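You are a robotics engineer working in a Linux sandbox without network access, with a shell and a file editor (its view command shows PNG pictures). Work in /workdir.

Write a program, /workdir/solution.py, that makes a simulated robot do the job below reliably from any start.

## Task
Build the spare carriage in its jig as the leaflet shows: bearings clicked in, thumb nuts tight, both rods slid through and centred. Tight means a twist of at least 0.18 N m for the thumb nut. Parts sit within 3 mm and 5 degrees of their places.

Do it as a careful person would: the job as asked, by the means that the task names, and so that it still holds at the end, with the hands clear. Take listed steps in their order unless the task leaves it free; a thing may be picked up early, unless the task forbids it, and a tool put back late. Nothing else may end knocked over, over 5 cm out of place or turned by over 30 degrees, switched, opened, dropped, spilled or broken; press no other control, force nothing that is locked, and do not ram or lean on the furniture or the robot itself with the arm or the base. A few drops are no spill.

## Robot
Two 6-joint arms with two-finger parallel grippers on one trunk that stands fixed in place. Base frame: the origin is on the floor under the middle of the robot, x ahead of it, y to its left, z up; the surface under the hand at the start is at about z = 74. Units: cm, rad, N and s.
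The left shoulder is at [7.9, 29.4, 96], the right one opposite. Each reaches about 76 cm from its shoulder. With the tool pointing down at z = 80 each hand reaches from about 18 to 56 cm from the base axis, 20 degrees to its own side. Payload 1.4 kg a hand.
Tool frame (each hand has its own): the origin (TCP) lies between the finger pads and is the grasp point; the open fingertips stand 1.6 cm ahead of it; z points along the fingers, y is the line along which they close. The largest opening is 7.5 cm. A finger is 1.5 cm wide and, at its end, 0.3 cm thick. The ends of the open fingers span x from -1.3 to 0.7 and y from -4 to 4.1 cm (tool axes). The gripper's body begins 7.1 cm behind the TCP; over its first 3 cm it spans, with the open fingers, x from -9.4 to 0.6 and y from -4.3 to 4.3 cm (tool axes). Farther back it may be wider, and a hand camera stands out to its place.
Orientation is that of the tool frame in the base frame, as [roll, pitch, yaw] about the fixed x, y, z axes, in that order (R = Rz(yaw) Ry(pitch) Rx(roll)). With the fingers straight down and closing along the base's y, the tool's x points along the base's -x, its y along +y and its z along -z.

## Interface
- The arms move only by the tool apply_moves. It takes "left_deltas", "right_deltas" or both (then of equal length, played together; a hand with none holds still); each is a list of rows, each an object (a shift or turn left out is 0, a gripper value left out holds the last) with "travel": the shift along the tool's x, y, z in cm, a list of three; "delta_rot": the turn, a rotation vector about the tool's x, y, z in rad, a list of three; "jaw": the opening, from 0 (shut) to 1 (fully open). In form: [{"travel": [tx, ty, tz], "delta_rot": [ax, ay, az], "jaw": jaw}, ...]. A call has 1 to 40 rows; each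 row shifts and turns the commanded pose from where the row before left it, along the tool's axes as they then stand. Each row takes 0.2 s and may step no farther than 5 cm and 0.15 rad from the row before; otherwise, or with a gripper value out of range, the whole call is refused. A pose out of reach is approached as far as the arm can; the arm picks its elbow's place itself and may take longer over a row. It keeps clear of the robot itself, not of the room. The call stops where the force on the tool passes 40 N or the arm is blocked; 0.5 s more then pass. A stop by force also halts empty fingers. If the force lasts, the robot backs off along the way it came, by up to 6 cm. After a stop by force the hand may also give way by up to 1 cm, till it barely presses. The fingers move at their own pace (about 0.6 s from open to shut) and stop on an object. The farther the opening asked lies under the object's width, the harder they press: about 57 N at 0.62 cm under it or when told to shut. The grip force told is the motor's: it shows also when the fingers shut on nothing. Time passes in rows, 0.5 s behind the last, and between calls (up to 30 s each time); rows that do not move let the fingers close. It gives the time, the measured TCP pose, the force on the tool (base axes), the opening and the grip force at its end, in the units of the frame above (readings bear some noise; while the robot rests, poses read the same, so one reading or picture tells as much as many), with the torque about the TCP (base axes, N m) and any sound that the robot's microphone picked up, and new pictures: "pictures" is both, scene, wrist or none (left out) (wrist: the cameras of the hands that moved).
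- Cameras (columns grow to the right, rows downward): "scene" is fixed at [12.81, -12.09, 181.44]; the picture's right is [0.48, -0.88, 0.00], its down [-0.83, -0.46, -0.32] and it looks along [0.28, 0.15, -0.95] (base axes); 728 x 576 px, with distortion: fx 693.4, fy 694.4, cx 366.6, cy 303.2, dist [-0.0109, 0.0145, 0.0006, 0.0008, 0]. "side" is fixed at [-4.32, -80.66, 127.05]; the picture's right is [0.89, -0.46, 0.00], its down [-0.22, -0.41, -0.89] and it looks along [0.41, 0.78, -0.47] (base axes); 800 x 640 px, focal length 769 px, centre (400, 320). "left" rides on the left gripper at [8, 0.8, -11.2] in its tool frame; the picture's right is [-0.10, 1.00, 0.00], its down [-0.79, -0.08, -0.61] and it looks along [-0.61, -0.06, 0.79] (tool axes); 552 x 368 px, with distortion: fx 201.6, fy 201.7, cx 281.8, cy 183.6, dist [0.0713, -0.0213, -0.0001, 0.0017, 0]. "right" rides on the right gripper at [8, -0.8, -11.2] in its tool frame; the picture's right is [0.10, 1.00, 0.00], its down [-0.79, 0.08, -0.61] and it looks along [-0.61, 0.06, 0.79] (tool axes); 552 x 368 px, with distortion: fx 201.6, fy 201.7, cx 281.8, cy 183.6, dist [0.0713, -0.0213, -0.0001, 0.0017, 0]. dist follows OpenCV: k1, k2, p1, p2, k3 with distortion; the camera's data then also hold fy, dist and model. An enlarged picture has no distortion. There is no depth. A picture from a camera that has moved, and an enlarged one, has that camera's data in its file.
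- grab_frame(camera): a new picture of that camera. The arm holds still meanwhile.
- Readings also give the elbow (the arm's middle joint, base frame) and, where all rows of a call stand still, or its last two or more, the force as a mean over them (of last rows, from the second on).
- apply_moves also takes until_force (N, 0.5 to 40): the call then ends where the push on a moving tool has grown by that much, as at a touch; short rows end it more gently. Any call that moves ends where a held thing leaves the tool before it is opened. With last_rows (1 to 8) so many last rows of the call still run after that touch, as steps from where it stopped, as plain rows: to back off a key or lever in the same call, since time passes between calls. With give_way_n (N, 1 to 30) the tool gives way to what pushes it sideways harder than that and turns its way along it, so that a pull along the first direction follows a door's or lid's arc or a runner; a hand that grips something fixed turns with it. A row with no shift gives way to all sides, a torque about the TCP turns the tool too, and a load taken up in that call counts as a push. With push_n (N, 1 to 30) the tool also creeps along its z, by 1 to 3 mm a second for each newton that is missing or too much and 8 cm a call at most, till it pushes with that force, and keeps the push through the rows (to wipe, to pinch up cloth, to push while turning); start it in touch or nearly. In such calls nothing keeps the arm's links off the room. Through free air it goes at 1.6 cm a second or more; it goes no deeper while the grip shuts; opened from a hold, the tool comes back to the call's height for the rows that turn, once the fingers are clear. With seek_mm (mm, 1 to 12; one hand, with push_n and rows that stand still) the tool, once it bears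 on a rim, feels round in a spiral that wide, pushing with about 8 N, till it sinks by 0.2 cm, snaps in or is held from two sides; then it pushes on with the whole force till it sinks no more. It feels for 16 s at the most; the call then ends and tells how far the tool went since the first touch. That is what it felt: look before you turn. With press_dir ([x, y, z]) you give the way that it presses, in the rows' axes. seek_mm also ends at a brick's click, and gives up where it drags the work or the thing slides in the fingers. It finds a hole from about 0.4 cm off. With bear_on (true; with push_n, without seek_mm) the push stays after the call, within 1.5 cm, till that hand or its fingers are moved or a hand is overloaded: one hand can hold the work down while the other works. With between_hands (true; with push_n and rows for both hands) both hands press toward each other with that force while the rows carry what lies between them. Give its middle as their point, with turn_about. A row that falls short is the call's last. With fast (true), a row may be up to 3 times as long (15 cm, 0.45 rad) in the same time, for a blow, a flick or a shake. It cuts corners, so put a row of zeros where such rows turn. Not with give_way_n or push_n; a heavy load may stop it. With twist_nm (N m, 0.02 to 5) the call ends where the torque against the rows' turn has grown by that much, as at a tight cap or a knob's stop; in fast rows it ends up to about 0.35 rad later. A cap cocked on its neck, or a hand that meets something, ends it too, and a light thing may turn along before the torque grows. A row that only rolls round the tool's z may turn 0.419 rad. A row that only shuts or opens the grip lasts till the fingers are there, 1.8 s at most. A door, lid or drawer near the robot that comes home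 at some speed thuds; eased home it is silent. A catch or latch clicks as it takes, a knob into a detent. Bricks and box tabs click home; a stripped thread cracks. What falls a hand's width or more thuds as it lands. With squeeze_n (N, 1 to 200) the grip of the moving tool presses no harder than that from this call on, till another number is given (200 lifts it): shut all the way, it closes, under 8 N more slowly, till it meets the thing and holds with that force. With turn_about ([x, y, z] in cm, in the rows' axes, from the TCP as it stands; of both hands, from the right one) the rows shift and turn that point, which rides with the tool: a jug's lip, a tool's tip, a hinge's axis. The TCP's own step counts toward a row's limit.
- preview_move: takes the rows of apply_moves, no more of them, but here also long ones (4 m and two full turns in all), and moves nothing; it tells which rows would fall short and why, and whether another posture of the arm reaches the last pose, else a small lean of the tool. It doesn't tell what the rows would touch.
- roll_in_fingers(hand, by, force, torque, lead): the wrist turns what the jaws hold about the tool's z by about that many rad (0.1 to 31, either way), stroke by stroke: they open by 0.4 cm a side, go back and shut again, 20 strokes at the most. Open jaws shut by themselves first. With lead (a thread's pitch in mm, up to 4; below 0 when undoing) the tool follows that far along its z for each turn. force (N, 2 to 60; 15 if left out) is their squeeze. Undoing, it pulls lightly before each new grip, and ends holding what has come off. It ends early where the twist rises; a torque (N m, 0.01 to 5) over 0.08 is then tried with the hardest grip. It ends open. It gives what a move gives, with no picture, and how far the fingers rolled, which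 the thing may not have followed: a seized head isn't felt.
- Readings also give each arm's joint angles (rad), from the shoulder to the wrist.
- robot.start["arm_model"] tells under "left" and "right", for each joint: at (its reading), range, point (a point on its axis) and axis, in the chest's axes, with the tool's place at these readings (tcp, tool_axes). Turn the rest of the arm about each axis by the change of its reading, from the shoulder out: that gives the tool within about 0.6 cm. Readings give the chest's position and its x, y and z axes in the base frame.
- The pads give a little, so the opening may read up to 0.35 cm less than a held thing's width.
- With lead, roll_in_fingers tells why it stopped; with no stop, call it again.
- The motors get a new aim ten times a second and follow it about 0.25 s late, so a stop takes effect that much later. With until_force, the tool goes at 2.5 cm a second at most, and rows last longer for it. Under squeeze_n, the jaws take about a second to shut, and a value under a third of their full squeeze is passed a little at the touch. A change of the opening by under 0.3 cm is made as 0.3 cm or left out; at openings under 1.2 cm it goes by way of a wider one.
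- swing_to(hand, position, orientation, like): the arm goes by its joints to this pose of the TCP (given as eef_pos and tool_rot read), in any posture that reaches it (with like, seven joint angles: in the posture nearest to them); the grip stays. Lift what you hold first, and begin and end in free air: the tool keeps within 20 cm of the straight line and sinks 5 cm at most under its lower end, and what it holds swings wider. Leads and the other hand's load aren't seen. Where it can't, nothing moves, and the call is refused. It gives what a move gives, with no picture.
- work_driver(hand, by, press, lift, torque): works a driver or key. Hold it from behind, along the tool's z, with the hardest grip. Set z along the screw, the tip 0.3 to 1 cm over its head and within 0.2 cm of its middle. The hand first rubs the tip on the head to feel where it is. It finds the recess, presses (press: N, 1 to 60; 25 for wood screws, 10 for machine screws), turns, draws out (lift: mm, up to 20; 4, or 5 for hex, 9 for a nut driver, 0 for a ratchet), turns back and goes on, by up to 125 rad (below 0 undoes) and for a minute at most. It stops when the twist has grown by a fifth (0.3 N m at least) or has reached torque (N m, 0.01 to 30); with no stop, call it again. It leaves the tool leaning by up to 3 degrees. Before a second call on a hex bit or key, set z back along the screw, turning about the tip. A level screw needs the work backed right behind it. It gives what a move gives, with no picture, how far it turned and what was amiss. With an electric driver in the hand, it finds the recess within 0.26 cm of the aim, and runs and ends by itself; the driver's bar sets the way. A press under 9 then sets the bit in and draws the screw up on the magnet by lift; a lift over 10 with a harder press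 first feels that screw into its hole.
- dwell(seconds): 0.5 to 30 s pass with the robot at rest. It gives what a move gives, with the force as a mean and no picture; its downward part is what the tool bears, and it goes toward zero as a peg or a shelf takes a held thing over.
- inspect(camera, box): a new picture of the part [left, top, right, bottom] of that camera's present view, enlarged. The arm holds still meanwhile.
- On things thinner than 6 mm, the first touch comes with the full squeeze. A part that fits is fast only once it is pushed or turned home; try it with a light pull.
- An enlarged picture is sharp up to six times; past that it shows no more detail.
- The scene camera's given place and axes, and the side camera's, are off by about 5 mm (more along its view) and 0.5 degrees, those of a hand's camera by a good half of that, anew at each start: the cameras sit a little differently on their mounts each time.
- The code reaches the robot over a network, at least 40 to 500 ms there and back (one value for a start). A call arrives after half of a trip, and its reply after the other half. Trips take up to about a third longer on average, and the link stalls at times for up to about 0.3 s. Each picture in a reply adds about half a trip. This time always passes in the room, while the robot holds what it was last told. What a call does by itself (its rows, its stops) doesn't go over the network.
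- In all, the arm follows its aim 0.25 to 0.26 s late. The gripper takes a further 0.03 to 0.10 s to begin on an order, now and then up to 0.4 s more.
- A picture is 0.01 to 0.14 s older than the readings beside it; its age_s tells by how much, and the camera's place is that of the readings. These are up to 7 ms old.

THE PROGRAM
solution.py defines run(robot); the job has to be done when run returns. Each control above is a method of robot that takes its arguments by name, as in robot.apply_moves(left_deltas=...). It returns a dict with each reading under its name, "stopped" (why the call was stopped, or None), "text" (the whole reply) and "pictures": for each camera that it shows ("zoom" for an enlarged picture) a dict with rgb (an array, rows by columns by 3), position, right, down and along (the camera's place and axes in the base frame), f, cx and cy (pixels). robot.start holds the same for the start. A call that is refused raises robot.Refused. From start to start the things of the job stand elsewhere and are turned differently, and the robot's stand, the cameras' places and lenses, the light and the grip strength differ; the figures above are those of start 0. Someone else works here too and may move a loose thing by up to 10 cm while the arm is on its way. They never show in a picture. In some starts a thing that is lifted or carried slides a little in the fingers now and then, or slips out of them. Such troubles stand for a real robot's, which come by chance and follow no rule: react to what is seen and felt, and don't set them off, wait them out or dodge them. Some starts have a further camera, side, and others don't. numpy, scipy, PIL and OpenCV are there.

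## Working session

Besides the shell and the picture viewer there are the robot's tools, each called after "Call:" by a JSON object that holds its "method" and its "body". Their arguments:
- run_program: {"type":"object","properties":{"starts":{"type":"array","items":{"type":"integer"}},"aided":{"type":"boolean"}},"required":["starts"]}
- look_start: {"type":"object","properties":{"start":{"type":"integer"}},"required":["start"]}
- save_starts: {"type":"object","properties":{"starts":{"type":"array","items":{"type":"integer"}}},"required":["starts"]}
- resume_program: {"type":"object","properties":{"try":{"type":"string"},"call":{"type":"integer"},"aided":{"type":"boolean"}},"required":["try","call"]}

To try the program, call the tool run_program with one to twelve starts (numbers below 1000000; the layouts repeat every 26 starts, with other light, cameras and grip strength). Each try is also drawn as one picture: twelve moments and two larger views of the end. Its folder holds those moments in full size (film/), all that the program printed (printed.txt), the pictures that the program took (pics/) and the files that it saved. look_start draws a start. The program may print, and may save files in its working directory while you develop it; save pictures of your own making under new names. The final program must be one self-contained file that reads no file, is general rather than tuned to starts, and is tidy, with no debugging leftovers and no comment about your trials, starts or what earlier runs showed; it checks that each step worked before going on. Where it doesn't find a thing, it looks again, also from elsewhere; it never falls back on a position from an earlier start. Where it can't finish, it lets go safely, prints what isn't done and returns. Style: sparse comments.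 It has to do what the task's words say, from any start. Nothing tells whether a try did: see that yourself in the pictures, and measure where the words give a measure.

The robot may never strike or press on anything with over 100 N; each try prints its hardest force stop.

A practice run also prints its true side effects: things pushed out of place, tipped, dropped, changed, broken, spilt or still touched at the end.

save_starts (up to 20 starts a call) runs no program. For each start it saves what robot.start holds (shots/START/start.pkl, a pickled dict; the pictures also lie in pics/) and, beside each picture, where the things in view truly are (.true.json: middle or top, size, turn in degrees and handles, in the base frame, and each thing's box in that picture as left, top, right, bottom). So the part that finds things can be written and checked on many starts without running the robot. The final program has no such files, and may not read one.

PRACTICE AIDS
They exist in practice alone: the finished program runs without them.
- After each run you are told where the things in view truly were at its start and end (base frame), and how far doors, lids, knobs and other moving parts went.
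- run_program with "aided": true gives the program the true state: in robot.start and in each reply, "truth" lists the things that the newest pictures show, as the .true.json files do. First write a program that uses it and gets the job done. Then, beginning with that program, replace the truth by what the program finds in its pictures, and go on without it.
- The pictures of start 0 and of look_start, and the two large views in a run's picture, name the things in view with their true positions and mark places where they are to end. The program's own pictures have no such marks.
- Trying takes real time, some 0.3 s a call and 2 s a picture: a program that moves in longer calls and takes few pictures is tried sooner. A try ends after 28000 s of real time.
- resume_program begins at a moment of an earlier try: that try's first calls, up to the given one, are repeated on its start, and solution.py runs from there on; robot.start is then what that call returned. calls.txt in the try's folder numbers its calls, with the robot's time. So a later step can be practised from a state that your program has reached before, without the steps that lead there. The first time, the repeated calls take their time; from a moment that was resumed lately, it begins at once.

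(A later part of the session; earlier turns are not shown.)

```bash
cd /workdir && cat src/d_arm.py; cat tools/show.py tools/show2.py | head -70
```

```text
# ---------------------------------------------------------------- one arm

GAINS = vec(80, 80, 80, 10, 10, 10)                       # N m per rad
DRAG = vec(0.005, 0.028, 0.018, 0.023, 0.017, 0.014)      # how far friction holds a joint back
SLACK = vec(3.0, 2.2, 0.4, 0.9, 3.3, 2.1) / 1000          # play between a motor and its link
GRAIN = vec(0.6, 0.8, 1.0, 1.2, 1.5, 3.0) / 1000          # smaller steps are not made
JITTER = 0.08                                             # cm by which each command comes out differently
# What the motors' readings miss (joint offsets, sag under weight, the stand's place): mean and spread.
USUAL = np.r_[np.zeros(6), -0.008, -0.003, -0.016, 0, np.zeros(3)]
UNKNOWN = np.r_[0.03, 0.025, 0.025, 0.04, 0.04, 0.05, 0.005, 0.005, 0.006, 0.006, 2.0, 2.0, 0.7]
JOINTS = np.arange(6)
SPARE = 0.55                                              # cm of reach; a straighter elbow misreads forces


class Setback(Exception):
    """A step went wrong and has to be tried anew."""


class Stuck(Exception):
    """The job can't be carried on."""


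def twist(a, b):
    """The shift and turn that take pose a to pose b."""
    return np.r_[b.p - a.p, rotvec(b.R @ a.R.T)]


class Arm:
    """Commands joint angles through the tool's rows, ahead of the joints by their friction."""

    def __init__(self, robot, side):
        self.robot, self.side, self.sign = robot, side, 1 if side == "left" else -1
        points = robot.start["arm_model"][side]["point"]
        self.kin = Kinematics(side, vec(*points[0][:2], points[1][2]) + np.round(robot.start["chest position"], 1))
        self.q, self.play = np.delete(robot.start[side + "_joint angles"], 2), np.zeros(6)
        self.heard = ""
        self.read(robot.start)
        self.lens = robot.start["pictures"][side]
        first = Picture(self.lens)
        self.mount = self.eye = self.reading.inv() @ first.pose
        self.looks, self.tint = 1, table_tint(first)
        self.errors, self.spread, self.trim = USUAL, np.diag(UNKNOWN ** 2), Pose()
        self.drag = np.array([DRAG, 0 * DRAG, -DRAG])
        self.jaw, self.held, self.hold, self.gripped = OPENING, None, Pose(), 0.0
        self.resume()

    def read(self, reply):
        self.reading = Pose(Rotation.from_euler("xyz", reply[self.side + "_tool_rot"]).as_matrix(),
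                            reply[self.side + "_eef_pos"])
        self.follow(self.sharpen(np.delete(reply[self.side + "_joint angles"], 2), self.reading, 0.035, 0.0018))
        self.width, self.stopped = reply[self.side + "_grip_width"], reply["stopped"]
        self.reply = reply
        self.heard += reply.get("heard") or ""

    def sharpen(self, q, pose, shift, turn):
        J, W = self.kin.jacobian(q), stiffness(shift, turn)
        return q + np.linalg.solve(J.T @ W @ J + np.eye(6) / 0.002 ** 2, J.T @ W @ twist(self.kin.forward(q), pose))

    def follow(self, q):
        self.q, self.play = q, np.clip(self.play + q - self.q, -SLACK, SLACK)

    def links(self):
        return self.q - self.play

    def resume(self):
        """Commands the arm to where it stands; the errors of the calls since then add up."""
        self.aim, here = self.q.copy(), self.kin.forward(self.q)
        with contextlib.suppress(self.robot.Refused):
            self.read(self.robot.swing_to(hand=self.side, position=here.p.tolist(),
                                          orientation=Rotation.from_matrix(here.R).as_euler("xyz").tolist()))
        self.way, self.load, self.calls = np.zeros(6, int), np.zeros(6), 0

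    def bend(self, q, errors):
        pose, points, axes = self.kin.chain(q)
        masses = np.array([points[2], points[3], pose([-4.4, 0, -12])])
        levers = [(masses[min(j - 1, 2):] - points[j]).sum(0) for j in range(1, 5)]
        weight = [a[0] * r[1] - a[1] * r[0] for a, r in zip(axes[1:5], levers)]
        return errors[:6] + np.r_[0, errors[6:10] * weight / vec(60, 40, 12, 5), 0]

    def model(self, q, errors):
        return self.kin.forward(q + self.bend(q, errors)).moved(errors[10:])

    def pose(self, q=None):
        return self.trim @ self.model(self.links() if q is None else q, self.errors)

    def solve(self, pose):
        """Link angles at which the tool has this pose, and the room left to the arm's limits."""
        bent, reach = self.kin.inverse((self.trim.inv() @ pose).moved(-self.errors[10:]))
        if reach < 0:
            return bent, reach
        q = bent - self.bend(bent, self.errors)
        straight = (UPPER + FORE) * (1 - math.cos(max(0.0, q[2] - ELBOW_SET) / 2))
        return q, min(reach, straight, 10 * float(np.min(np.minimum(q - LIMITS[:, 0], LIMITS[:, 1] - q))) - 0.3)

    def reachable(self, pose, margin=SPARE):
        """The pose, drawn toward the shoulder as far as the arm needs."""
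        for _ in range(40):
            q, spare = self.solve(pose)
            if spare > margin or q[2] > 0.7:
                break
            pose = pose.moved(min(0.5, margin - spare + 0.05) * unit((self.kin.base - pose.p) * (1, 1, 0)))
        return pose

    def rehold(self, pose):
        """Notes how the held thing lies in the fingers; a round one keeps its spin."""
        round_one = Pose(rot(swing(self.hold.R[:, 2], pose.R[:, 2])) @ self.hold.R, pose.p)
        self.hold = pose if self.held.kind is COVER else round_one

    def holds(self):
        return self.width > self.gripped - 0.45

    def split(self, a, b):
        """The way between two sets of joint angles, in steps that a row may take."""
        shift, turn = self.kin.forward(a).gap(self.kin.forward(b))
        if shift < 4.8 and turn < 0.145 and np.abs(b - a).max() < 0.3:
            return [b]
        return self.split(a, (a + b) / 2) + self.split((a + b) / 2, b)

    def send(self, aims, **options):
        """Runs through these commanded joint angles, a row for each."""
        aims = np.clip(aims, LIMITS[:, 0] + vec(0, 0, ELBOW_SET, 0, 0, 0) + 0.005, LIMITS[:, 1] - 0.005)
        steps = [q for a, b in zip([self.aim, *aims], aims) for q in self.split(a, b)]
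        for first in range(0, len(steps), 40):
            poses = [self.kin.forward(q) for q in [self.aim] + steps[first:first + 40]]
            rows = [{"travel": d.p.tolist(), "delta_rot": rotvec(d.R).tolist(), "jaw": self.jaw / OPENING}
                    for d in (a.inv() @ b for a, b in zip(poses, poses[1:]))]
            self.read(self.robot.apply_moves(**{self.side + "_deltas": rows}, **options))
            self.aim, stopped, self.calls = steps[first + len(rows) - 1], self.stopped, self.calls + 1
            trace(self, len(rows))  #DBG
            if stopped:
                self.resume()
            if self.held and not self.holds():
                raise Setback("the " + self.held.kind.name + " slipped out")
            if stopped:
                raise Setback(stopped)

    def glide(self, goals, force=None, free=True, rest=1, push=False, **options):
        """Moves the links through these angles, ending with this force (N) on what the tool touches."""
        free = free and force is None and not self.load.any()
        if free and len(goals) > 3 and self.calls > 18:
            self.resume()
        at, fresh = self.links(), np.zeros(6, bool)
        aim = self.q + (self.drag[0] + self.drag[2]) / 2
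        before, load = self.load, np.zeros(6)
        if force is not None:
            load = self.kin.jacobian(goals[-1])[:3].T @ force / 100 / GAINS
        aims, start = [], self.q
        for i, goal in enumerate(goals):
            moves = np.abs(goal - at) > GRAIN
            self.way = np.where(moves, np.sign(goal - at), self.way).astype(int)
            at, fresh = np.where(moves, goal, at), fresh | moves
            aim = np.where(moves, goal + self.way * SLACK + self.drag[1 - self.way, JOINTS], aim)
            if push:
                load = self.kin.jacobian(goal)[:3].T @ force / 100 / GAINS
            aims.append(aim + before + (load - before) * min(1, (i + 1) / (2 if push else len(goals))))
            self.follow(np.where(moves & (np.abs(goal - goals[-1]) > 0.03), goal + self.way * SLACK, self.q))
        self.load = load
        self.send(aims + aims[-1:] * rest, **options)
        if free and fresh.any():
            self.feel(np.flatnonzero(fresh), np.abs(self.q - start) < GRAIN / 2)

    def feel(self, moved, stuck):
        """Learns, from how far the moved joints stayed behind, how much they have to be led."""
        way, usual = self.way[moved], DRAG[moved]
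        surprise = (self.aim - self.q + 0.002 * self.way * stuck)[moved] - self.drag[1 - way, moved]
        if np.abs(surprise).max() > 0.06:
            note('SURPRISE', moved, np.round(surprise, 3).tolist(), self.q)  #DBG
            return self.resume()
        jitter, change = JITTER * np.linalg.pinv(self.kin.jacobian(self.aim))[moved, :3], np.diag((0.3 * usual) ** 2)
        drag = self.drag[1 - way, moved] + change @ np.linalg.solve(1.55 * change + jitter @ jitter.T, surprise)
        bound = np.minimum(usual + 0.002, 0.025)
        self.drag[1 - way, moved] = way * usual + np.clip(drag - way * usual, -bound, bound)

    def press(self, force, rows=4):
        """Presses with this force on what the tool touches, from the posture in which it stands."""
        load = self.kin.jacobian(self.links())[:3].T @ force / 100 / GAINS
        before, aim = self.aim, self.q + load + DRAG * np.clip(load / DRAG, -1, 1)
        self.load = aim - self.q
        self.send([before + (aim - before) * min(1, (i + 1) / rows) for i in range(rows + 1)])

    def easiest(self, force):
        """A push that presses down with this force, leaning as far as it takes to spare the wrist."""
        J = self.kin.jacobian(self.links())[:3, 3:].T
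        lean = np.r_[np.linalg.lstsq(J[:, :2], J[:, 2], rcond=None)[0], 0]
        pushes = [force * (unit(lean) * min(norm(lean), math.tan(skew * RAD)) - UP) for skew in range(12, 36)]
        return next((push for push in pushes if np.abs(J @ push).max() < 85), pushes[-1])

    def sweep(self, a, b, step=3.5):
        """Joint angles from a to b, easing off toward the end."""
        shift, angle = self.kin.forward(a).gap(self.kin.forward(b))
        n = math.ceil(1.4 * max(shift / step, angle / 0.11, np.abs(b - a).max() / 0.15)) + 1
        return [a + (b - a) * s * s * (3 - 2 * s) for s in np.arange(1, n + 1) / n]

    def line(self, a, b, step=1.0):
        """Joint angles along the straight way between two poses."""
        shift, angle = a.gap(b)
        n = max(1, math.ceil(1.3 * max(shift / step, angle / (0.06 * step))))
        return [self.solve(a.toward(b, math.sin(s * math.pi / 2)))[0] for s in np.arange(1, n + 1) / n]

    def arc(self, start, angle, centre):
        """Joint angles that turn the tool from a pose about the upright through a point."""
        pace = np.r_[0.3, 0.7, np.ones(max(0, math.ceil(abs(angle) / 0.13) - 2)), 0.7, 0.3]
        return [self.solve(start.turned(angle * s * UP, centre))[0] for s in np.cumsum(pace) / pace.sum()]

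    def move(self, pose, step=1.0, **options):
        self.glide(self.line(self.pose(), self.reachable(pose, 0.15), step), **options)

    def miss(self, pose, point):
        """What a point of the tool still lacks of its place at this pose."""
        return pose(point) - self.pose()(point)

    def settle(self, pose, point, near=0.035, tries=4):
        """Brings a point of the tool to its place, moving as few joints as will do."""
        for _ in range(tries):
            here, J = self.pose(), self.kin.jacobian(self.links())
            J[:3] += np.cross(J[3:].T, here.R @ point).T
            weight = 1 / vec(0.02, 0.02, 0.04, 0.006, 0.006, 0.006)
            error = np.r_[self.miss(pose, point), rotvec(pose.R @ here.R.T)] * weight
            if norm(error[:3]) < near / 0.02 and norm(error[3:]) < 3:
                return
            J, choices = J * weight[:, None], []
            for used in itertools.product((False, True), repeat=6):
                step = np.linalg.lstsq(J * used, error, rcond=1e-6)[0]
                step *= (np.abs(step) > GRAIN) & (np.abs(step).max() < 0.12)
                noise = GRAIN * np.where(step * self.way < 0, 2.0, 0.6) * (step != 0)
                choices.append((norm(error - J @ step) ** 2 + norm(J * noise) ** 2, step))
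            step = min(choices, key=lambda c: c[0])[1]
            if not step.any():
                return
            self.glide([self.links() + step])

    def open(self, width):
        self.held, self.jaw, self.load = None, min(width, OPENING), np.zeros(6)
        self.send([self.aim])

    def shut(self, force):
        self.jaw = 0.0
        self.send([self.aim] * 2, squeeze_n=force)

    def camera(self):
        return self.pose() @ self.eye

    def box(self, points, zoom):
        """The part of the camera's view that holds these points."""
        lens, local = self.lens, self.camera().inv()(points)
        n = local[:, :2] / np.maximum(local[:, 2:], 1)
        r = np.minimum(np.sum(n * n, 1, keepdims=True), 2.5)
        uv = lens["f"] * n * (1 + lens["dist"][0] * r + lens["dist"][1] * r * r) + [lens["cx"], lens["cy"]]
        size = vec(*lens["rgb"].shape[1::-1])
        lo, hi = np.clip(uv.min(0), 0, size), np.clip(uv.max(0), 0, size)
        half = size / 2 * np.clip(((hi - lo) / size).max(), 1 / zoom, 1)
        middle = np.clip((lo + hi) / 2, half, size - half)
        return np.r_[middle - half, middle + half]

    def look(self, box):
        reply = self.robot.inspect(camera=self.side, box=np.round(box).astype(int).tolist())
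        pic = Picture(reply["pictures"]["zoom"])
        self.heard += reply.get("heard") or ""
        self.looks += 1
        self.mount = self.mount.toward(self.reading.inv() @ pic.pose, 1 / max(self.looks, 12))
        self.follow(self.sharpen(self.q, pic.pose @ self.mount.inv(), 0.008, 0.0004))
        pic.pose, pic.links, pic.tint = self.camera(), self.links(), self.tint
        pic.hand = finger_solids(self.width), self.eye.inv()
        keep(self, pic)  #DBG
        return pic

    def look_at(self, points, zoom=6.0):
        return self.look(self.box(points, zoom))

    def find_fingers(self):
        """Measures where the camera sits on the gripper."""
        solids, nominal = finger_solids(self.width), self.mount.inv()
        pic = self.look_at(self.pose()(np.vstack([s.corners for s in solids[:4]])))
        fit = Fit([pic], solids, slide(pic, solids, nominal, (), 25), stiffness(0.3, 0.003), prior=nominal)
        if fit.support > 0.7:
            self.eye = fit.pose.inv()
        return fit.support > 0.7

    def expect(self, place):
        """A fixed thing's pose before the camera, its change with the arm's errors, and its spread."""
        seen = lambda errors: (self.model(self.links(), errors) @ self.eye).inv() @ place
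        pose = seen(self.errors)
        H = np.array([twist(pose, seen(self.errors + d)) for d in 1e-4 * np.eye(len(UNKNOWN))]).T / 1e-4
        return pose, H, H @ self.spread @ H.T

    def learn(self, place, fit):
        """Corrects the arm's model by a fitted view of a thing whose place is known."""
        noise = np.linalg.inv(fit.information) + np.linalg.inv(stiffness(0.12, 0.003))
        before = self.errors
        for _ in range(2):
            pose, H, spread = self.expect(place)
            gain = self.spread @ H.T @ np.linalg.inv(spread + noise)
            self.errors = before + gain @ (twist(pose, fit.pose) + H @ (self.errors - before))
        self.spread = self.spread - gain @ H @ self.spread

    def anchor(self, place, seen):
        """Trims the model, for moves close by, so that a thing seen at this pose is at its place."""
        self.trim = place @ (self.camera() @ seen).inv() @ self.trim
"""show.py RUN out idx... : pictures from log.pkl with the fits drawn"""
import sys,pickle,numpy as np,cv2
from PIL import Image
sys.path.insert(0,'/workdir/tools'); from mont import mont
def draw(e,k=1,dots=True):
    im=cv2.resize((255*(e['rgb']/255)**0.8).astype(np.uint8),None,fx=k,fy=k,interpolation=cv2.INTER_CUBIC)
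    for f in e['fits']*dots:
        for uv,good in f['uv']:
            for p,g in zip(uv,good): cv2.circle(im,tuple(np.round((p+.5)*k*16-8).astype(int).tolist()),14,(0,255,0) if g else (255,0,0),-1,cv2.LINE_AA,4)
    return im
if __name__=='__main__':
    import glob
    from pics import readlog
    L=readlog(glob.glob('/workdir/runs/'+sys.argv[1]+'*')[0])['pics']
    if len(sys.argv)==2:
        for i,e in enumerate(L): print(i,round(e['t']),e['side'],round(e['f']),e['held'],[(f['tag'],round(f['support'],2)) for f in e['fits']])
    else:
        ims=[]
        for a in sys.argv[2:]:
            i=int(a.rstrip('n')); im=draw(L[i],1,not a.endswith('n')); cv2.putText(im,str(i),(5,25),0,0.8,(255,255,0),2); ims.append(Image.fromarray(im))
        mont(ims,'/tmp/o.png',2 if len(ims)>1 else 1,None if len(ims)<=4 else (690,460))
import sys,pickle,glob,numpy as np,cv2
from PIL import Image
sys.path.insert(0,'/workdir/tools'); from mont import mont; from show import draw; from pics import readlog
ims=[];C={}
for a in sys.argv[1:]:
    r,a=a.split(':')
    if r not in C: C[r]=readlog(glob.glob('/workdir/runs/*'+r+'*')[-1] if '_' in r else sorted(glob.glob('/workdir/runs/*start'+r))[-1])['pics']
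    i=int(a.rstrip('n')); im=draw(C[r][i],1,not a.endswith('n')); cv2.putText(im,r+':'+str(i),(5,25),0,0.7,(255,255,0),2); ims.append(Image.fromarray(im))
mont(ims,'/tmp/o.png',2 if len(ims)<=4 else 3,None if len(ims)<=4 else (500,337))
```

```bash
cd /workdir && python3 tools/show2.py 10400:247 10400:248n 10400:250n 10400:255n && cp /tmp/o.png /tmp/o1.png; python3 tools/show.py 031_start10412 | awk '$2>1150 && $2<1290'
```

```text
169 1155 right 674 nut [('held', 0.95)]
170 1160 right 453 nut [('sight', 0.87)]
171 1160 right 674 nut [('held', 0.95)]
172 1163 right 675 nut [('held', 0.96), ('reg', 0.82)]
173 1163 right 604 nut [('reg', 0.82)]
174 1190 right 675 nut [('held', 0.92), ('reg', 0.71)]
175 1190 right 607 nut [('reg', 0.71)]
176 1195 right 674 nut [('held', 0.86), ('reg', 0.82)]
177 1195 right 607 nut [('reg', 0.82)]
178 1215 right 442 None [('sight', 0.87)]
179 1217 right 674 None [('seated', 0.96)]
180 1234 right 671 None [('seated', 0.93)]
181 1256 right 675 None [('seated', 0.27)]
182 1279 right 425 None [('glimpse', 0.84)]
```

View /tmp/o1.png

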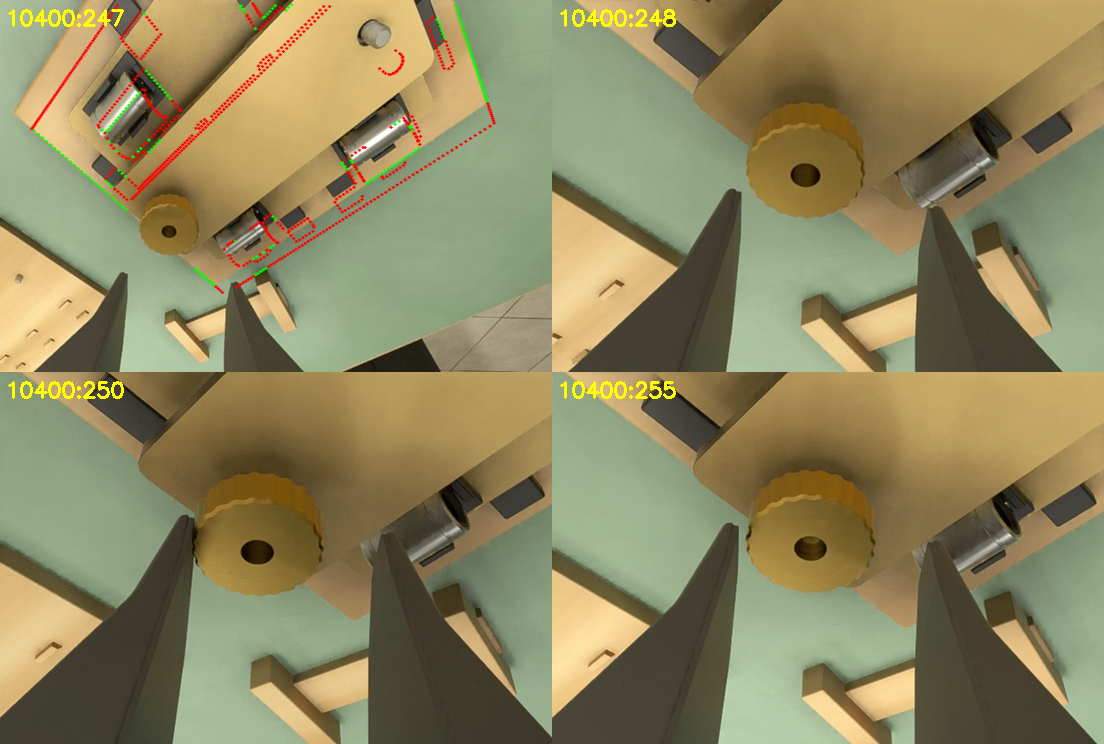

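```bash
cd /workdir && cat src/g_bench.py
```

```text
# ---------------------------------------------------------------- moving about and looking

TILES = ([20, 0, 296, 184], [256, 0, 532, 184])
JIG_TILES = ([115, 0, 437, 215], *TILES)
# Poses to look from, for the left arm and mirrored for the right: x, y, z, heading, tilt.
VIEWS = [(30, 35, 100, 0, 0), (30, 12, 100, -15, 0), (52, 22, 102, -5, 20)]
MORE_VIEWS = [(40, 42, 100, 15, 10), (42, 4, 98, -30, 15), (24, 24, 97, -10, -5), (55, 36, 102, 8, 25)]
JIG_VIEWS = [(44, 10, 98, 0, 10), (44, -4, 98, -15, 20), (36, 18, 99, 0, 0), (52, 16, 100, 0, 20)]
PARKED = (26, 48, 98, 35, 5)


def footprint(centre, radius, height=1.0):
    return np.vstack([ring(radius, z, 12) for z in (-height, height)]) + centre


class Bench:
    """The two arms, and what is known of the things on the table."""

    def __init__(self, robot):
        self.arms = self.right, self.left = Arm(robot, "right"), Arm(robot, "left")
        self.things = [Thing(PLATFORM, Pose(p=TABLE * UP))]
        self.jig = self.table = self.busy = None
        self.failures, self.bad_grips = [], []

    def listen(self):
        for arm in self.arms:
            arm.heard = ""

    def heard(self, sound):
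        return any(sound in arm.heard for arm in self.arms)

    def room(self, *without):
        return Room([t for t in self.things if t not in without])

    def loose(self, *kinds):
        return [t for t in self.things if t.kind in kinds and not t.mounted]

    def lacking(self, kind):
        return COUNTS[kind] - sum(t.kind is kind and t.mounted for t in self.things)

    def failed(self, thing):
        return sum(norm((p - thing.pose.p)[:2]) < 1.5 for p in self.failures)

    def likeliest(self, kind):
        """The loose things of a kind that are most to be believed in."""
        return sorted(self.loose(kind), key=lambda t: 0.25 * self.failed(t) - t.merit)[:self.lacking(kind)]

    def prune(self, keep=None):
        """Forgets doubtful parts beyond the number that there must be."""
        for kind in SMALL:
            sure = self.likeliest(kind) + [keep]
            self.things = [t for t in self.things if t not in self.loose(kind) or t in sure or t.merit > 1.45]

    def raised(self, arm, q, height):
        J = arm.kin.jacobian(q)
        out = unit((arm.pose(q).p - arm.kin.base) * (1, 1, 0))
        step = np.linalg.solve(np.array([out @ J[:3, 1:3], J[2, 1:3]]) + [[0, -6], [0, 0]], [-0.3 * height, height])
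        return np.clip(q + np.r_[0, step, 0, 0, 0], LIMITS[:, 0] + 0.04, LIMITS[:, 1] - 0.04)

    def travel(self, arm, pose, jaw=None):
        """Goes to a pose in free air, rising on the way as far as is needed to clear things."""
        if self.busy is not arm:
            if self.busy:
                self.park(self.busy)
            arm.resume()
        self.busy = arm
        if norm(pose.p - arm.pose().p) > 12:
            arm.trim = Pose()
        room, start, goal = self.room(arm.held), arm.links(), arm.solve(arm.reachable(pose, 0.7))[0]
        width = max(arm.width, jaw or 0)

        def clearance(q):
            tool = arm.pose(q)
            load = room.distance((tool @ arm.hold)(arm.held.kind.points)) if arm.held else 9
            return min(room.clearance(arm, tool, width), load)

        enough, routes = min(2.0, 0.8 * clearance(start), 0.8 * clearance(goal)), []
        for height in (0, 3, 6, 10, 15):
            stops = [start, self.raised(arm, start, height), self.raised(arm, goal, height), goal] if height else [start, goal]
            least = min(clearance(q) for a, b in zip(stops, stops[1:]) for q in arm.sweep(a, b, 1.5))
            routes.append((least, [q for a, b in zip(stops, stops[1:]) for q in arm.sweep(a, b)]))
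            if least >= enough:
                break
        if jaw is not None:
            arm.jaw = min(jaw, OPENING)
        note('travel', arm.side, pose.p, 'rise', height, 'least', float(best(routes)[0]))  #DBG
        arm.glide(best(routes)[1], rest=2)

    def visit(self, arm, view, jaw=None):
        x, y, z, heading, tilt = view
        pose = Pose(tool_axes(arm.sign * heading * RAD, tilt * RAD), [x, arm.sign * y, z])
        while arm.solve(pose)[1] < 0.2 and pose.p[2] > 92:
            pose = pose.moved(-UP)
        self.travel(arm, pose, jaw)

    def park(self, arm):
        self.visit(arm, PARKED)
        self.busy = None

    def rise(self, arm, height, step=1.5):
        above = lambda: arm.reachable(arm.pose().moved(height * UP))
        while height > 1 and arm.solve(above())[1] < 0.03:
            height -= 0.5
        arm.move(above(), step, free=False)

    def assembly(self):
        """The carriage as far as it is built."""
        return PLATE + [s.placed(self.jig.inv() @ t.pose) for t in self.things if t.mounted for s in t.kind.solids]

    def occluders(self, arm, pic):
        """What hides parts of the jig: the hand, what it holds, and what lies loose on the carriage."""
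        lying = [t for t in self.loose(*COUNTS) if t is not arm.held and covered(t.pose.p, self.loose(CARRIAGE), 0)]
        return [pic.hand] + scene(pic, lying) + ([(arm.held.kind.solids, arm.eye.inv() @ arm.hold)] if arm.held else [])

    def sight(self, arm, pics=None):
        """Fits the jig in a picture, and corrects the arm's model by it."""
        pics = pics or [arm.look_at(self.jig(footprint(-UP, 11)))]
        pose, _, spread = arm.expect(self.jig)
        doubt, solids, others = math.sqrt(max(np.linalg.eigvalsh(spread[:2, :2]))), STAND + self.assembly(), self.occluders(arm, pics[0])
        span = int(np.clip(pics[0].f / max(pose.p[2], 5) * (2.5 * doubt + 0.6), 12, 120))
        start = slide(pics[0], solids, pose, others, span, turns=np.arange(-2, 3) * 0.035 if doubt > 1 else (0.0,))
        firm = np.linalg.inv(4 * spread + np.linalg.inv(stiffness(0.5, 0.015)))
        fit = Fit(pics, solids, start, firm, others, prior=pose, reaches=(10, 7, 4, 2.5))
        note('sight', arm.side, 'doubt', doubt, 'sup', fit.support, fit.count, twist(pose, fit.pose) * [1, 1, 1, 57, 57, 57]); snap('sight', fit, pics)  #DBG
        if fit.support < 0.6 or fit.count < 100:
            return False
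        arm.learn(self.jig, fit)
        arm.anchor(self.jig, fit.pose)
        return True

    def glimpse(self, arm, pic):
        """Corrects the hand's place by a part of the jig that a picture happens to show."""
        pose, scale = pic.pose.inv() @ self.jig, pic.f / norm(self.jig.p - pic.pose.p)
        fit = Fit([pic], STAND + self.assembly(), pose, stiffness(vec(0.4, 0.4, 0.15), 0.002, pic.pose.R.T),
                  self.occluders(arm, pic), reaches=(0.6 * scale, 0.25 * scale, 5, 2.5))
        note('glimpse', fit.support, fit.count, twist(self.jig, pic.pose @ fit.pose)[:3]); snap('glimpse', fit, [pic])  #DBG
        if fit.support > 0.6 and fit.count > 80:
            arm.anchor(self.jig, fit.pose)
            pic.pose = arm.camera()

    def anchor(self, arm, *close):
        """Corrects the hand's place by a view of the carriage, and by any closer ones."""
        wide = arm.look_at(self.jig(footprint(0 * UP, 7.5)))
        pose, solids = wide.pose.inv() @ self.jig, self.assembly()
        others = self.occluders(arm, wide) + [(STAND, pose)]
        fits = [Fit([wide, *close], solids, pose, stiffness(0.25, 0.006), others, (9, 5, 2.5))]
        if fits[0].support < 0.7:
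            start = slide(wide, solids, pose, others, 36)
            fits.append(Fit([wide, *close], solids, start, stiffness(0.5, 0.01), others, (7, 4, 2.5), pose))
        fit = max(fits, key=lambda f: f.support + 0.03 * (f is fits[0]))
        note('register', np.array([f.support for f in fits]), fit.count, twist(self.jig, arm.camera() @ fit.pose) * [1, 1, 1, 57, 57, 57]); snap('reg', fit, [wide, *close])  #DBG
        if fit.support > 0.55:
            arm.anchor(self.jig, fit.pose)

    def locate_jig(self):
        for box, arm, view in itertools.product(JIG_TILES, self.arms, JIG_VIEWS):
            self.visit(arm, view, 0.0)
            pic = arm.look(box)
            fit = find_jig(pic)
            note('jig', fit.support, fit.count); snap('jig', fit, [pic])  #DBG
            if fit.support > 0.62 and fit.count > 150:
                seen = pic.pose @ fit.pose
                self.jig = Pose(rot(wrap(math.atan2(seen.R[1, 0], seen.R[0, 0]), math.pi) * UP), vec(*seen.p[:2], DECK))
                if seen.R[:, 0] @ self.jig.R[:, 0] < 0:
                    fit.pose = fit.pose @ Pose(rot(math.pi * UP))
                arm.learn(self.jig, fit)
                self.things += [Thing(HOLDER, self.jig), Thing(CARRIAGE, self.jig)]
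                return
        raise Stuck("the jig was not found")

    def calibrate(self, arm):
        """Looks at the jig from several sides, to learn how the arm's readings err."""
        out = unit((self.jig.p - arm.kin.base) * (1, 1, 0))
        seen = 0
        for turn, tilt, height, aside in ((0, 15, 18, 0), (35, 20, 13, 0), (-35, 30, 9, 0), (0, 45, 8, 0),
                                          (-20, 10, 12, 14), (20, 25, 16, 6), (0, 30, 14, -4), (-15, 20, 18, 4)):
            pose = Pose(tool_axes(math.atan2(out[1], out[0]) + arm.sign * turn * RAD, tilt * RAD),
                        self.jig.p + height * UP - 0.6 * height * math.tan(tilt * RAD) * out + vec(-1, arm.sign * aside, 0))
            for _ in range(10):
                if arm.solve(pose)[1] > 0.5:
                    self.travel(arm, pose)
                    seen += self.sight(arm)
                    break
                pose = pose.moved(-2 * out)
            if seen == 5:
                return
        if seen < 3:
            raise Stuck("the " + arm.side + " hand's camera did not find the jig")

    def scan(self, arm, views):
        pics = []
        for view in views:
            self.visit(arm, view, 0.0)
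            pics += [arm.look(tile) for tile in TILES]
        return pics

    def survey(self):
        for arm in self.arms:
            if not arm.find_fingers():
                self.visit(arm, VIEWS[0])
                arm.find_fingers()
        self.park(self.left)
        self.locate_jig()
        pics = []
        for arm in self.arms:
            self.calibrate(arm)
            pics += self.scan(arm, VIEWS[::-1])
        if not self.find_fixtures(pics):
            pics += self.scan(self.left, MORE_VIEWS) + self.scan(self.right, MORE_VIEWS)
            if not self.find_fixtures(pics):
                raise Stuck("the cover or the rods were not found")
        self.list_parts(pics)

    def find_fixtures(self, pics):
        self.table = find_table(pics)
        found = [Thing(HOLDER, self.jig)]
        for kind, z, hx, hy in ((BOARD, 0.8, 7, 10), (COVER_REST, 1.9, 2.5, 6.2), (ROD_REST, 0.8, 4, 6)):
            merit, pose = find_slab(pics, TABLE + z, hx, hy, found)
            found.append(Thing(kind, pose.moved(-z * UP), merit))
        merit, pose = find_leaflet(pics)
        found.append(Thing(LEAFLET, pose, merit))
        _, board, cover_rest, rod_rest, leaflet = found
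        note('fixtures', [(t.kind.name, round(float(t.merit), 2), t.pose.p[:2]) for t in found])  #DBG
        if min(cover_rest.merit, rod_rest.merit) < 0.65:
            return False
        self.things += [t for t in found[1:] if t.merit > 0.5] + [Thing(COVER, cover_rest.pose.moved(RESTS[COVER] * UP), 2)]
        self.things += [Thing(ROD, rod_rest.pose @ Pose(ALONG, [x, 0, RESTS[ROD]]), 2) for x in (2.2, -2.2)]
        return True

    def list_parts(self, pics):
        sightings = [(t, pic, norm(t.pose.p - pic.pose.p)) for pic in pics for t in PartFinder(pic, self.things, self.table, 0.8).parts()]
        kept = []
        for thing, pic, distance in sorted(sightings, key=lambda s: 0.012 * s[2] - s[0].merit):
            if all(other is pic or norm(thing.pose.p - t.pose.p) > 0.5 + 0.06 * distance for t, other in kept):
                kept.append((thing, pic))
        found = [self.at_rest(t) for t, _ in kept]
        self.things = [t for t in self.things if t not in self.loose(*SMALL)] + found
        self.prune()
        for t in found: note('part', t.kind.name, t.pose.p, t.pose.R[:, 2], float(t.merit))  #DBG

    def list_large(self, pics, kind):
        """Puts down where the cover or the rods may be now: on their rest or on the table."""
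        self.things = [t for t in self.things if t not in self.loose(kind)]
        rest = self.loose(COVER_REST if kind is COVER else ROD_REST)[0]
        taken = [t for t in self.things if t.kind not in SMALL and t.kind is not PLATFORM]
        if kind is ROD:
            merit, pose = find_slab(pics, TABLE + 0.8, 4, 6, [t for t in taken if t is not rest])
            rest.pose = pose.moved(-0.8 * UP) if merit > 0.65 else rest.pose
            self.things += [Thing(ROD, rest.pose @ Pose(ALONG, [x, 0, RESTS[ROD]]), 0.5) for x in (2.2, -2.2)]
            merit, pose = find_rod(pics, self.table, taken)
            self.things += [Thing(ROD, pose, 1 + merit)] * bool(merit > 0.35)
        else:
            merit, pose = find_slab(pics, TABLE + 0.5, 2.5, 6.2, taken)
            self.things.append(Thing(COVER, pose.moved(-0.25 * UP) if merit > 0.65 else rest.pose.moved(RESTS[COVER] * UP), 2))
        note('large', kind.name, float(merit), pose.p, pose.R[:, 1])  #DBG

    def at_rest(self, part):
        """Sets a fitted part upright or level, and on what is under it, where it is nearly so."""
        axis, overhang, spread = part.pose.R[:, 2], 0.0, 0.0
        if abs(axis[2]) > 0.997 or abs(axis[2]) < 0.11:
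            resting = unit(axis * ((0, 0, 1) if abs(axis[2]) > 0.5 else (1, 1, 0)))
            part.pose, axis = part.pose.turned(swing(axis, resting)), resting
            overhang, spread = 0.5 * part.kind.radius, max(0, part.kind.half - part.kind.radius)
        floor = max(floor_at(self.things, part.pose(end * UP), overhang) for end in (spread, -spread))
        lift = floor + part.kind.extent(axis) - part.pose.p[2]
        part.pose = part.pose.moved(lift * (lift > -0.55) * UP)
        return part

    def group(self, thing):
        """The thing, with the rest that it lies on and whatever else lies there."""
        for rest in self.loose(COVER_REST, ROD_REST):
            load = [t for t in self.loose(COVER, ROD) if t.pose.p[2] > TABLE + 1.5 and covered(t.pose.p, [rest], 0)]
            if thing in load:
                return [rest] + load
        return [thing]

    def refit(self, pic, thing, reach):
        """Corrects the place of a flat or long thing; gives by how much it is seen too high, or None."""
        group, centre = self.group(thing), thing.pose.p
        placed = lambda things: [s.placed(thing.pose.inv() @ t.pose) for t in things for s in t.kind.solids]
        solids, rest = placed(group), placed(t for t in group if t is not thing)
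        firm = stiffness(vec(reach, reach, 0.25), vec(0.008, 0.008, 0.08), pic.pose.R.T)
        pose, scale, fits = pic.pose.inv() @ thing.pose, pic.f / norm(centre - pic.pose.p), []
        for yaw in (None, 0, 0.035, -0.035, 0.07, -0.07):
            start = pose if yaw is None else slide(pic, solids, pic.pose.inv() @ thing.pose.turned(yaw * UP), [pic.hand], int(reach * scale))
            fits.append(Fit([pic], solids, start, firm, [pic.hand], (max(0.3 * scale, 6), max(0.12 * scale, 4), 3, 2.5), pose))
            if fits[-1].support > 0.8:
                break
        fit = max(fits, key=lambda f: f.support)
        own = Fit([pic], thing.kind.solids, fit.pose, stiffness(0.05, 0.005), [pic.hand, (rest, fit.pose)], (4, 2.5))
        seen = pic.pose @ fit.pose
        note('refit', thing.kind.name, np.array([f.support for f in fits]), fit.count, 'own', own.support, own.count, twist(thing.pose, seen) * [1, 1, 1, 57, 57, 57]); snap('refit', fit, [pic])  #DBG
        if fit.support < 0.4 or own.support < 0.5 or own.count < 30:
            return None
        yaw = twist(thing.pose, seen)[5]
        for t in group:
            t.pose = t.pose.turned(yaw * UP, centre).moved((seen.p - centre) * (1, 1, 0))
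        return seen.p[2] - centre[2]

    def look_around(self, arm, centre, radius):
        """Brings the parts near a place up to date; gives those that were seen."""
        pic = arm.look_at(footprint(centre, radius))
        if norm(centre - self.jig.p) < 14:
            self.glimpse(arm, pic)
        for thing in self.loose(BOARD, COVER):
            if np.linalg.norm(thing.pose(thing.kind.points) - centre, axis=1).min() < 5:
                self.refit(pic, thing, 1.2)
        finder = PartFinder(pic, self.things, self.table)
        found = [self.at_rest(t) for t in finder.parts() if norm(t.pose.p - centre) < 2 * radius]
        for thing in self.loose(*SMALL):
            if finder.shows(thing.pose.p) and norm(thing.pose.p - centre) < radius or any(
                    norm(thing.pose.p - t.pose.p) < 1.6 for t in found):
                self.things.remove(thing)
        self.things += found
        for t in found: note('  seen', t.kind.name, t.pose.p, t.pose.R[:, 2], np.round(t.info, 2)); snap('seen', t.fit, [pic])  #DBG
        return found

    def measure(self, arm, thing, enough=0.5):
        """Fits a loose thing in a close picture; its size tells how high the hand is."""
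        kind = thing.kind
        if kind not in SMALL:
            high = self.refit(arm.look_at(thing.pose(1.2 * kind.points)), thing, 1.5)
            arm.trim = arm.trim.moved(-(high or 0) * UP)
            return high is not None
        pic = arm.look_at(footprint(thing.pose.p, 2.0), kind.zoom)
        taller = [t for t in self.things if (t.mounted or t.kind not in (*SMALL, PLATFORM, LEAFLET))
                  and t.pose(t.kind.points)[:, 2].max() > thing.pose.p[2] + 0.3]
        fit = hunt(pic, kind.solids, pic.pose.inv() @ thing.pose, stiffness(0.4, 0.12), [pic.hand] + scene(pic, taller), 0.8)
        seen = pic.pose @ fit.pose
        note('measure', kind.name, fit.support, fit.count, seen.p - thing.pose.p, seen.R[:, 2]); snap('measure', fit, [pic])  #DBG
        resting = self.at_rest(Thing(kind, seen)).pose
        if fit.support < enough or fit.count < 30 or resting.p[2] - seen.p[2] > 0.95:
            return False
        thing.pose, arm.trim = resting, arm.trim.moved(resting.p - seen.p)
        return True

    def measure_held(self, arm, close=None):
        """Fits the held thing between the fingers."""
        kind, tool = arm.held.kind, arm.eye.inv()
        if kind is ROD:
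            return self.measure_rod(arm, close)
        pic = close or arm.look_at((arm.pose() @ arm.hold)(kind.points * 1.15), kind.zoom)
        pitch = 0.15 if kind in SMALL else 0.04
        firm, scale = stiffness(vec(0.2, 0.05, 0.2), vec(0.03, pitch, 0.03), tool.R), pic.f / 14
        reaches, fits = (max(0.15 * scale, 6), max(0.06 * scale, 4), 3, 2.5), []
        turns = (0,) if kind is BEARING and abs(arm.hold.R[1, 2]) > 0.9 else (0, 2 * pitch, -2 * pitch)
        for turn, x, z in itertools.product(turns, (0, -0.35, 0.35, -0.7, 0.7), (0, 0.35, -0.3, -0.65)):
            start = tool @ arm.hold.moved([x, 0, z]).turned([0, turn, 0])
            fits.append(Fit([pic], kind.solids, start, firm, [pic.hand], reaches))
            if fits[0].support > 0.72 or fits[-1].support > 0.85:
                break
        fit = max(fits, key=lambda f: f.support * min(1, f.count / 60) - 0.2 * norm(f.pose.p - tool(arm.hold.p)))
        note('held', kind.name, fit.support, fit.count, len(fits), twist(arm.hold, arm.eye @ fit.pose) * [1, 1, 1, 57, 57, 57], 'w', float(arm.width)); snap('held', fit, [pic])  #DBG
        if fit.support > 0.45 and fit.count > 25:
            arm.rehold(arm.eye @ fit.pose)

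    def measure_rod(self, arm, close):
        """A held rod's sides tell how it lies across the fingers, its ends how far it has slid and dipped."""
        whole, pose = arm.look_at((arm.pose() @ arm.hold)(ROD.points * 1.15)), arm.eye.inv() @ arm.hold
        pics = [whole] + [close] * bool(close)
        firm = stiffness(vec(0.01, 0.05, 0.01), vec(0.03, 0.001, 0.03), arm.eye.R.T)
        fit = Fit(pics, ROD.solids, pose, firm, [whole.hand], (8, 5, 3, 2.5))
        if fit.support > 0.45 and fit.count > 25:
            pose = fit.pose
        shift, clearness = rod_end([whole], pose, [whole.hand], -1, 1.6)
        if clearness > 10:
            pose = pose @ Pose(p=shift * UP)
        dip = close and rod_tip(close, pose)
        if dip is not None:
            pose = pose.turned(cross(pose.R[:, 2], dip) / 19, pose(-10 * UP))
        note('held rod', fit.support, fit.count, 'rear', float(shift), float(clearness), 'tip moved', (arm.eye @ pose)(10 * UP) - arm.hold(10 * UP), 'w', float(arm.width)); snap('held', fit, pics)  #DBG
        arm.rehold(arm.eye @ pose)

    def seen_at(self, arm, kind, seat, heights, enough=0.6):
        """The pose in which a thing that was let go is seen at or over its seat, or None."""
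        pic = arm.look_at(seat(kind.points * 1.3) + np.mean(heights) * UP, kind.zoom)
        others, scale = [pic.hand, (self.assembly(), pic.pose.inv() @ self.jig)], pic.f / norm(seat.p - pic.pose.p)
        firm = stiffness(vec(0.1, 0.1, 0.3), 0.05, pic.pose.R.T)
        fits = [Fit([pic], kind.solids, pic.pose.inv() @ seat.moved(h * UP), firm, others, (0.2 * scale, 0.1 * scale, 3, 2.5))
                for h in heights]
        fit = max(fits, key=lambda f: f.support * min(f.count, 60) + 4 * (f is fits[0]))
        note('seen at', kind.name, np.array([f.support for f in fits]), fit.count, twist(seat, pic.pose @ fit.pose) * [1, 1, 1, 57, 57, 57]); snap('seated', fit, [pic])  #DBG
        return pic.pose @ fit.pose if fit.support > enough and fit.count > 30 else None
```

```bash
cd /workdir && python3 tools/show2.py 10412:179n 10412:180n 10412:181n 10412:182 && cp /tmp/o.png /tmp/o2.png; grep "sight right\|travel" runs/031_start10400/log.txt | awk '$1>900 && $1<1140' | cut -c1-200
```

```text
   908 c691 travel left [55.57 30.3  81.36] rise 3 least 1.71
   925 c701 travel left [ 45.46 -12.13  83.53] rise 0 least 2.25
   946 c719 travel left [60.73 12.28 81.22] rise 3 least 2.83
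   964 c730 travel left [46.68 -5.4  85.34] rise 0 least 2.77
   985 c748 travel left [26. 48. 98.] rise 0 least 0.87
   992 c750 travel right [ 56.77 -13.24  81.4 ] rise 0 least 3.22
  1010 c761 travel right [ 47.36 -15.46  85.22] rise 0 least 2.43
  1013 c763 sight right doubt 0.03 sup 0.81 1236 [-0.14 -0.15 -0.05  0.04  0.41 -0.26]
  1027 c775 sight right doubt 0.02 sup 0.79 1179 [-0.07 -0.15 -0.02 -0.01  0.43 -0.26]
  1027 c776 travel right [36.45 -0.93 81.99] rise 3 least 2.10
  1044 c787 travel right [ 47.22 -10.87  84.49] rise 3 least 3.54
  1050 c790 sight right doubt 0.03 sup 0.77 593 [-0.54 -0.31 -0.46  0.28 -0.12 -0.49]
  1062 c801 sight right doubt 0.03 sup 0.87 646 [-0.48 -0.27 -0.33  0.02  0.12 -0.45]
  1062 c802 travel right [ 26. -48.  98.] rise 0 least 3.11
  1072 c804 travel left [63.35 18.91 81.47] rise 0 least 3.77
  1090 c816 travel left [46.58 -5.78 85.64] rise 0 least 2.70
  1111 c831 travel left [26. 48. 98.] rise 0 least 1.88
  1118 c834 travel right [47.35 -6.01 84.82] rise 0 least 2.45
  1128 c836 sight right doubt 0.04 sup 0.23 802 [ 0.1   0.09 -0.12 -0.08  0.58  0.15]
```

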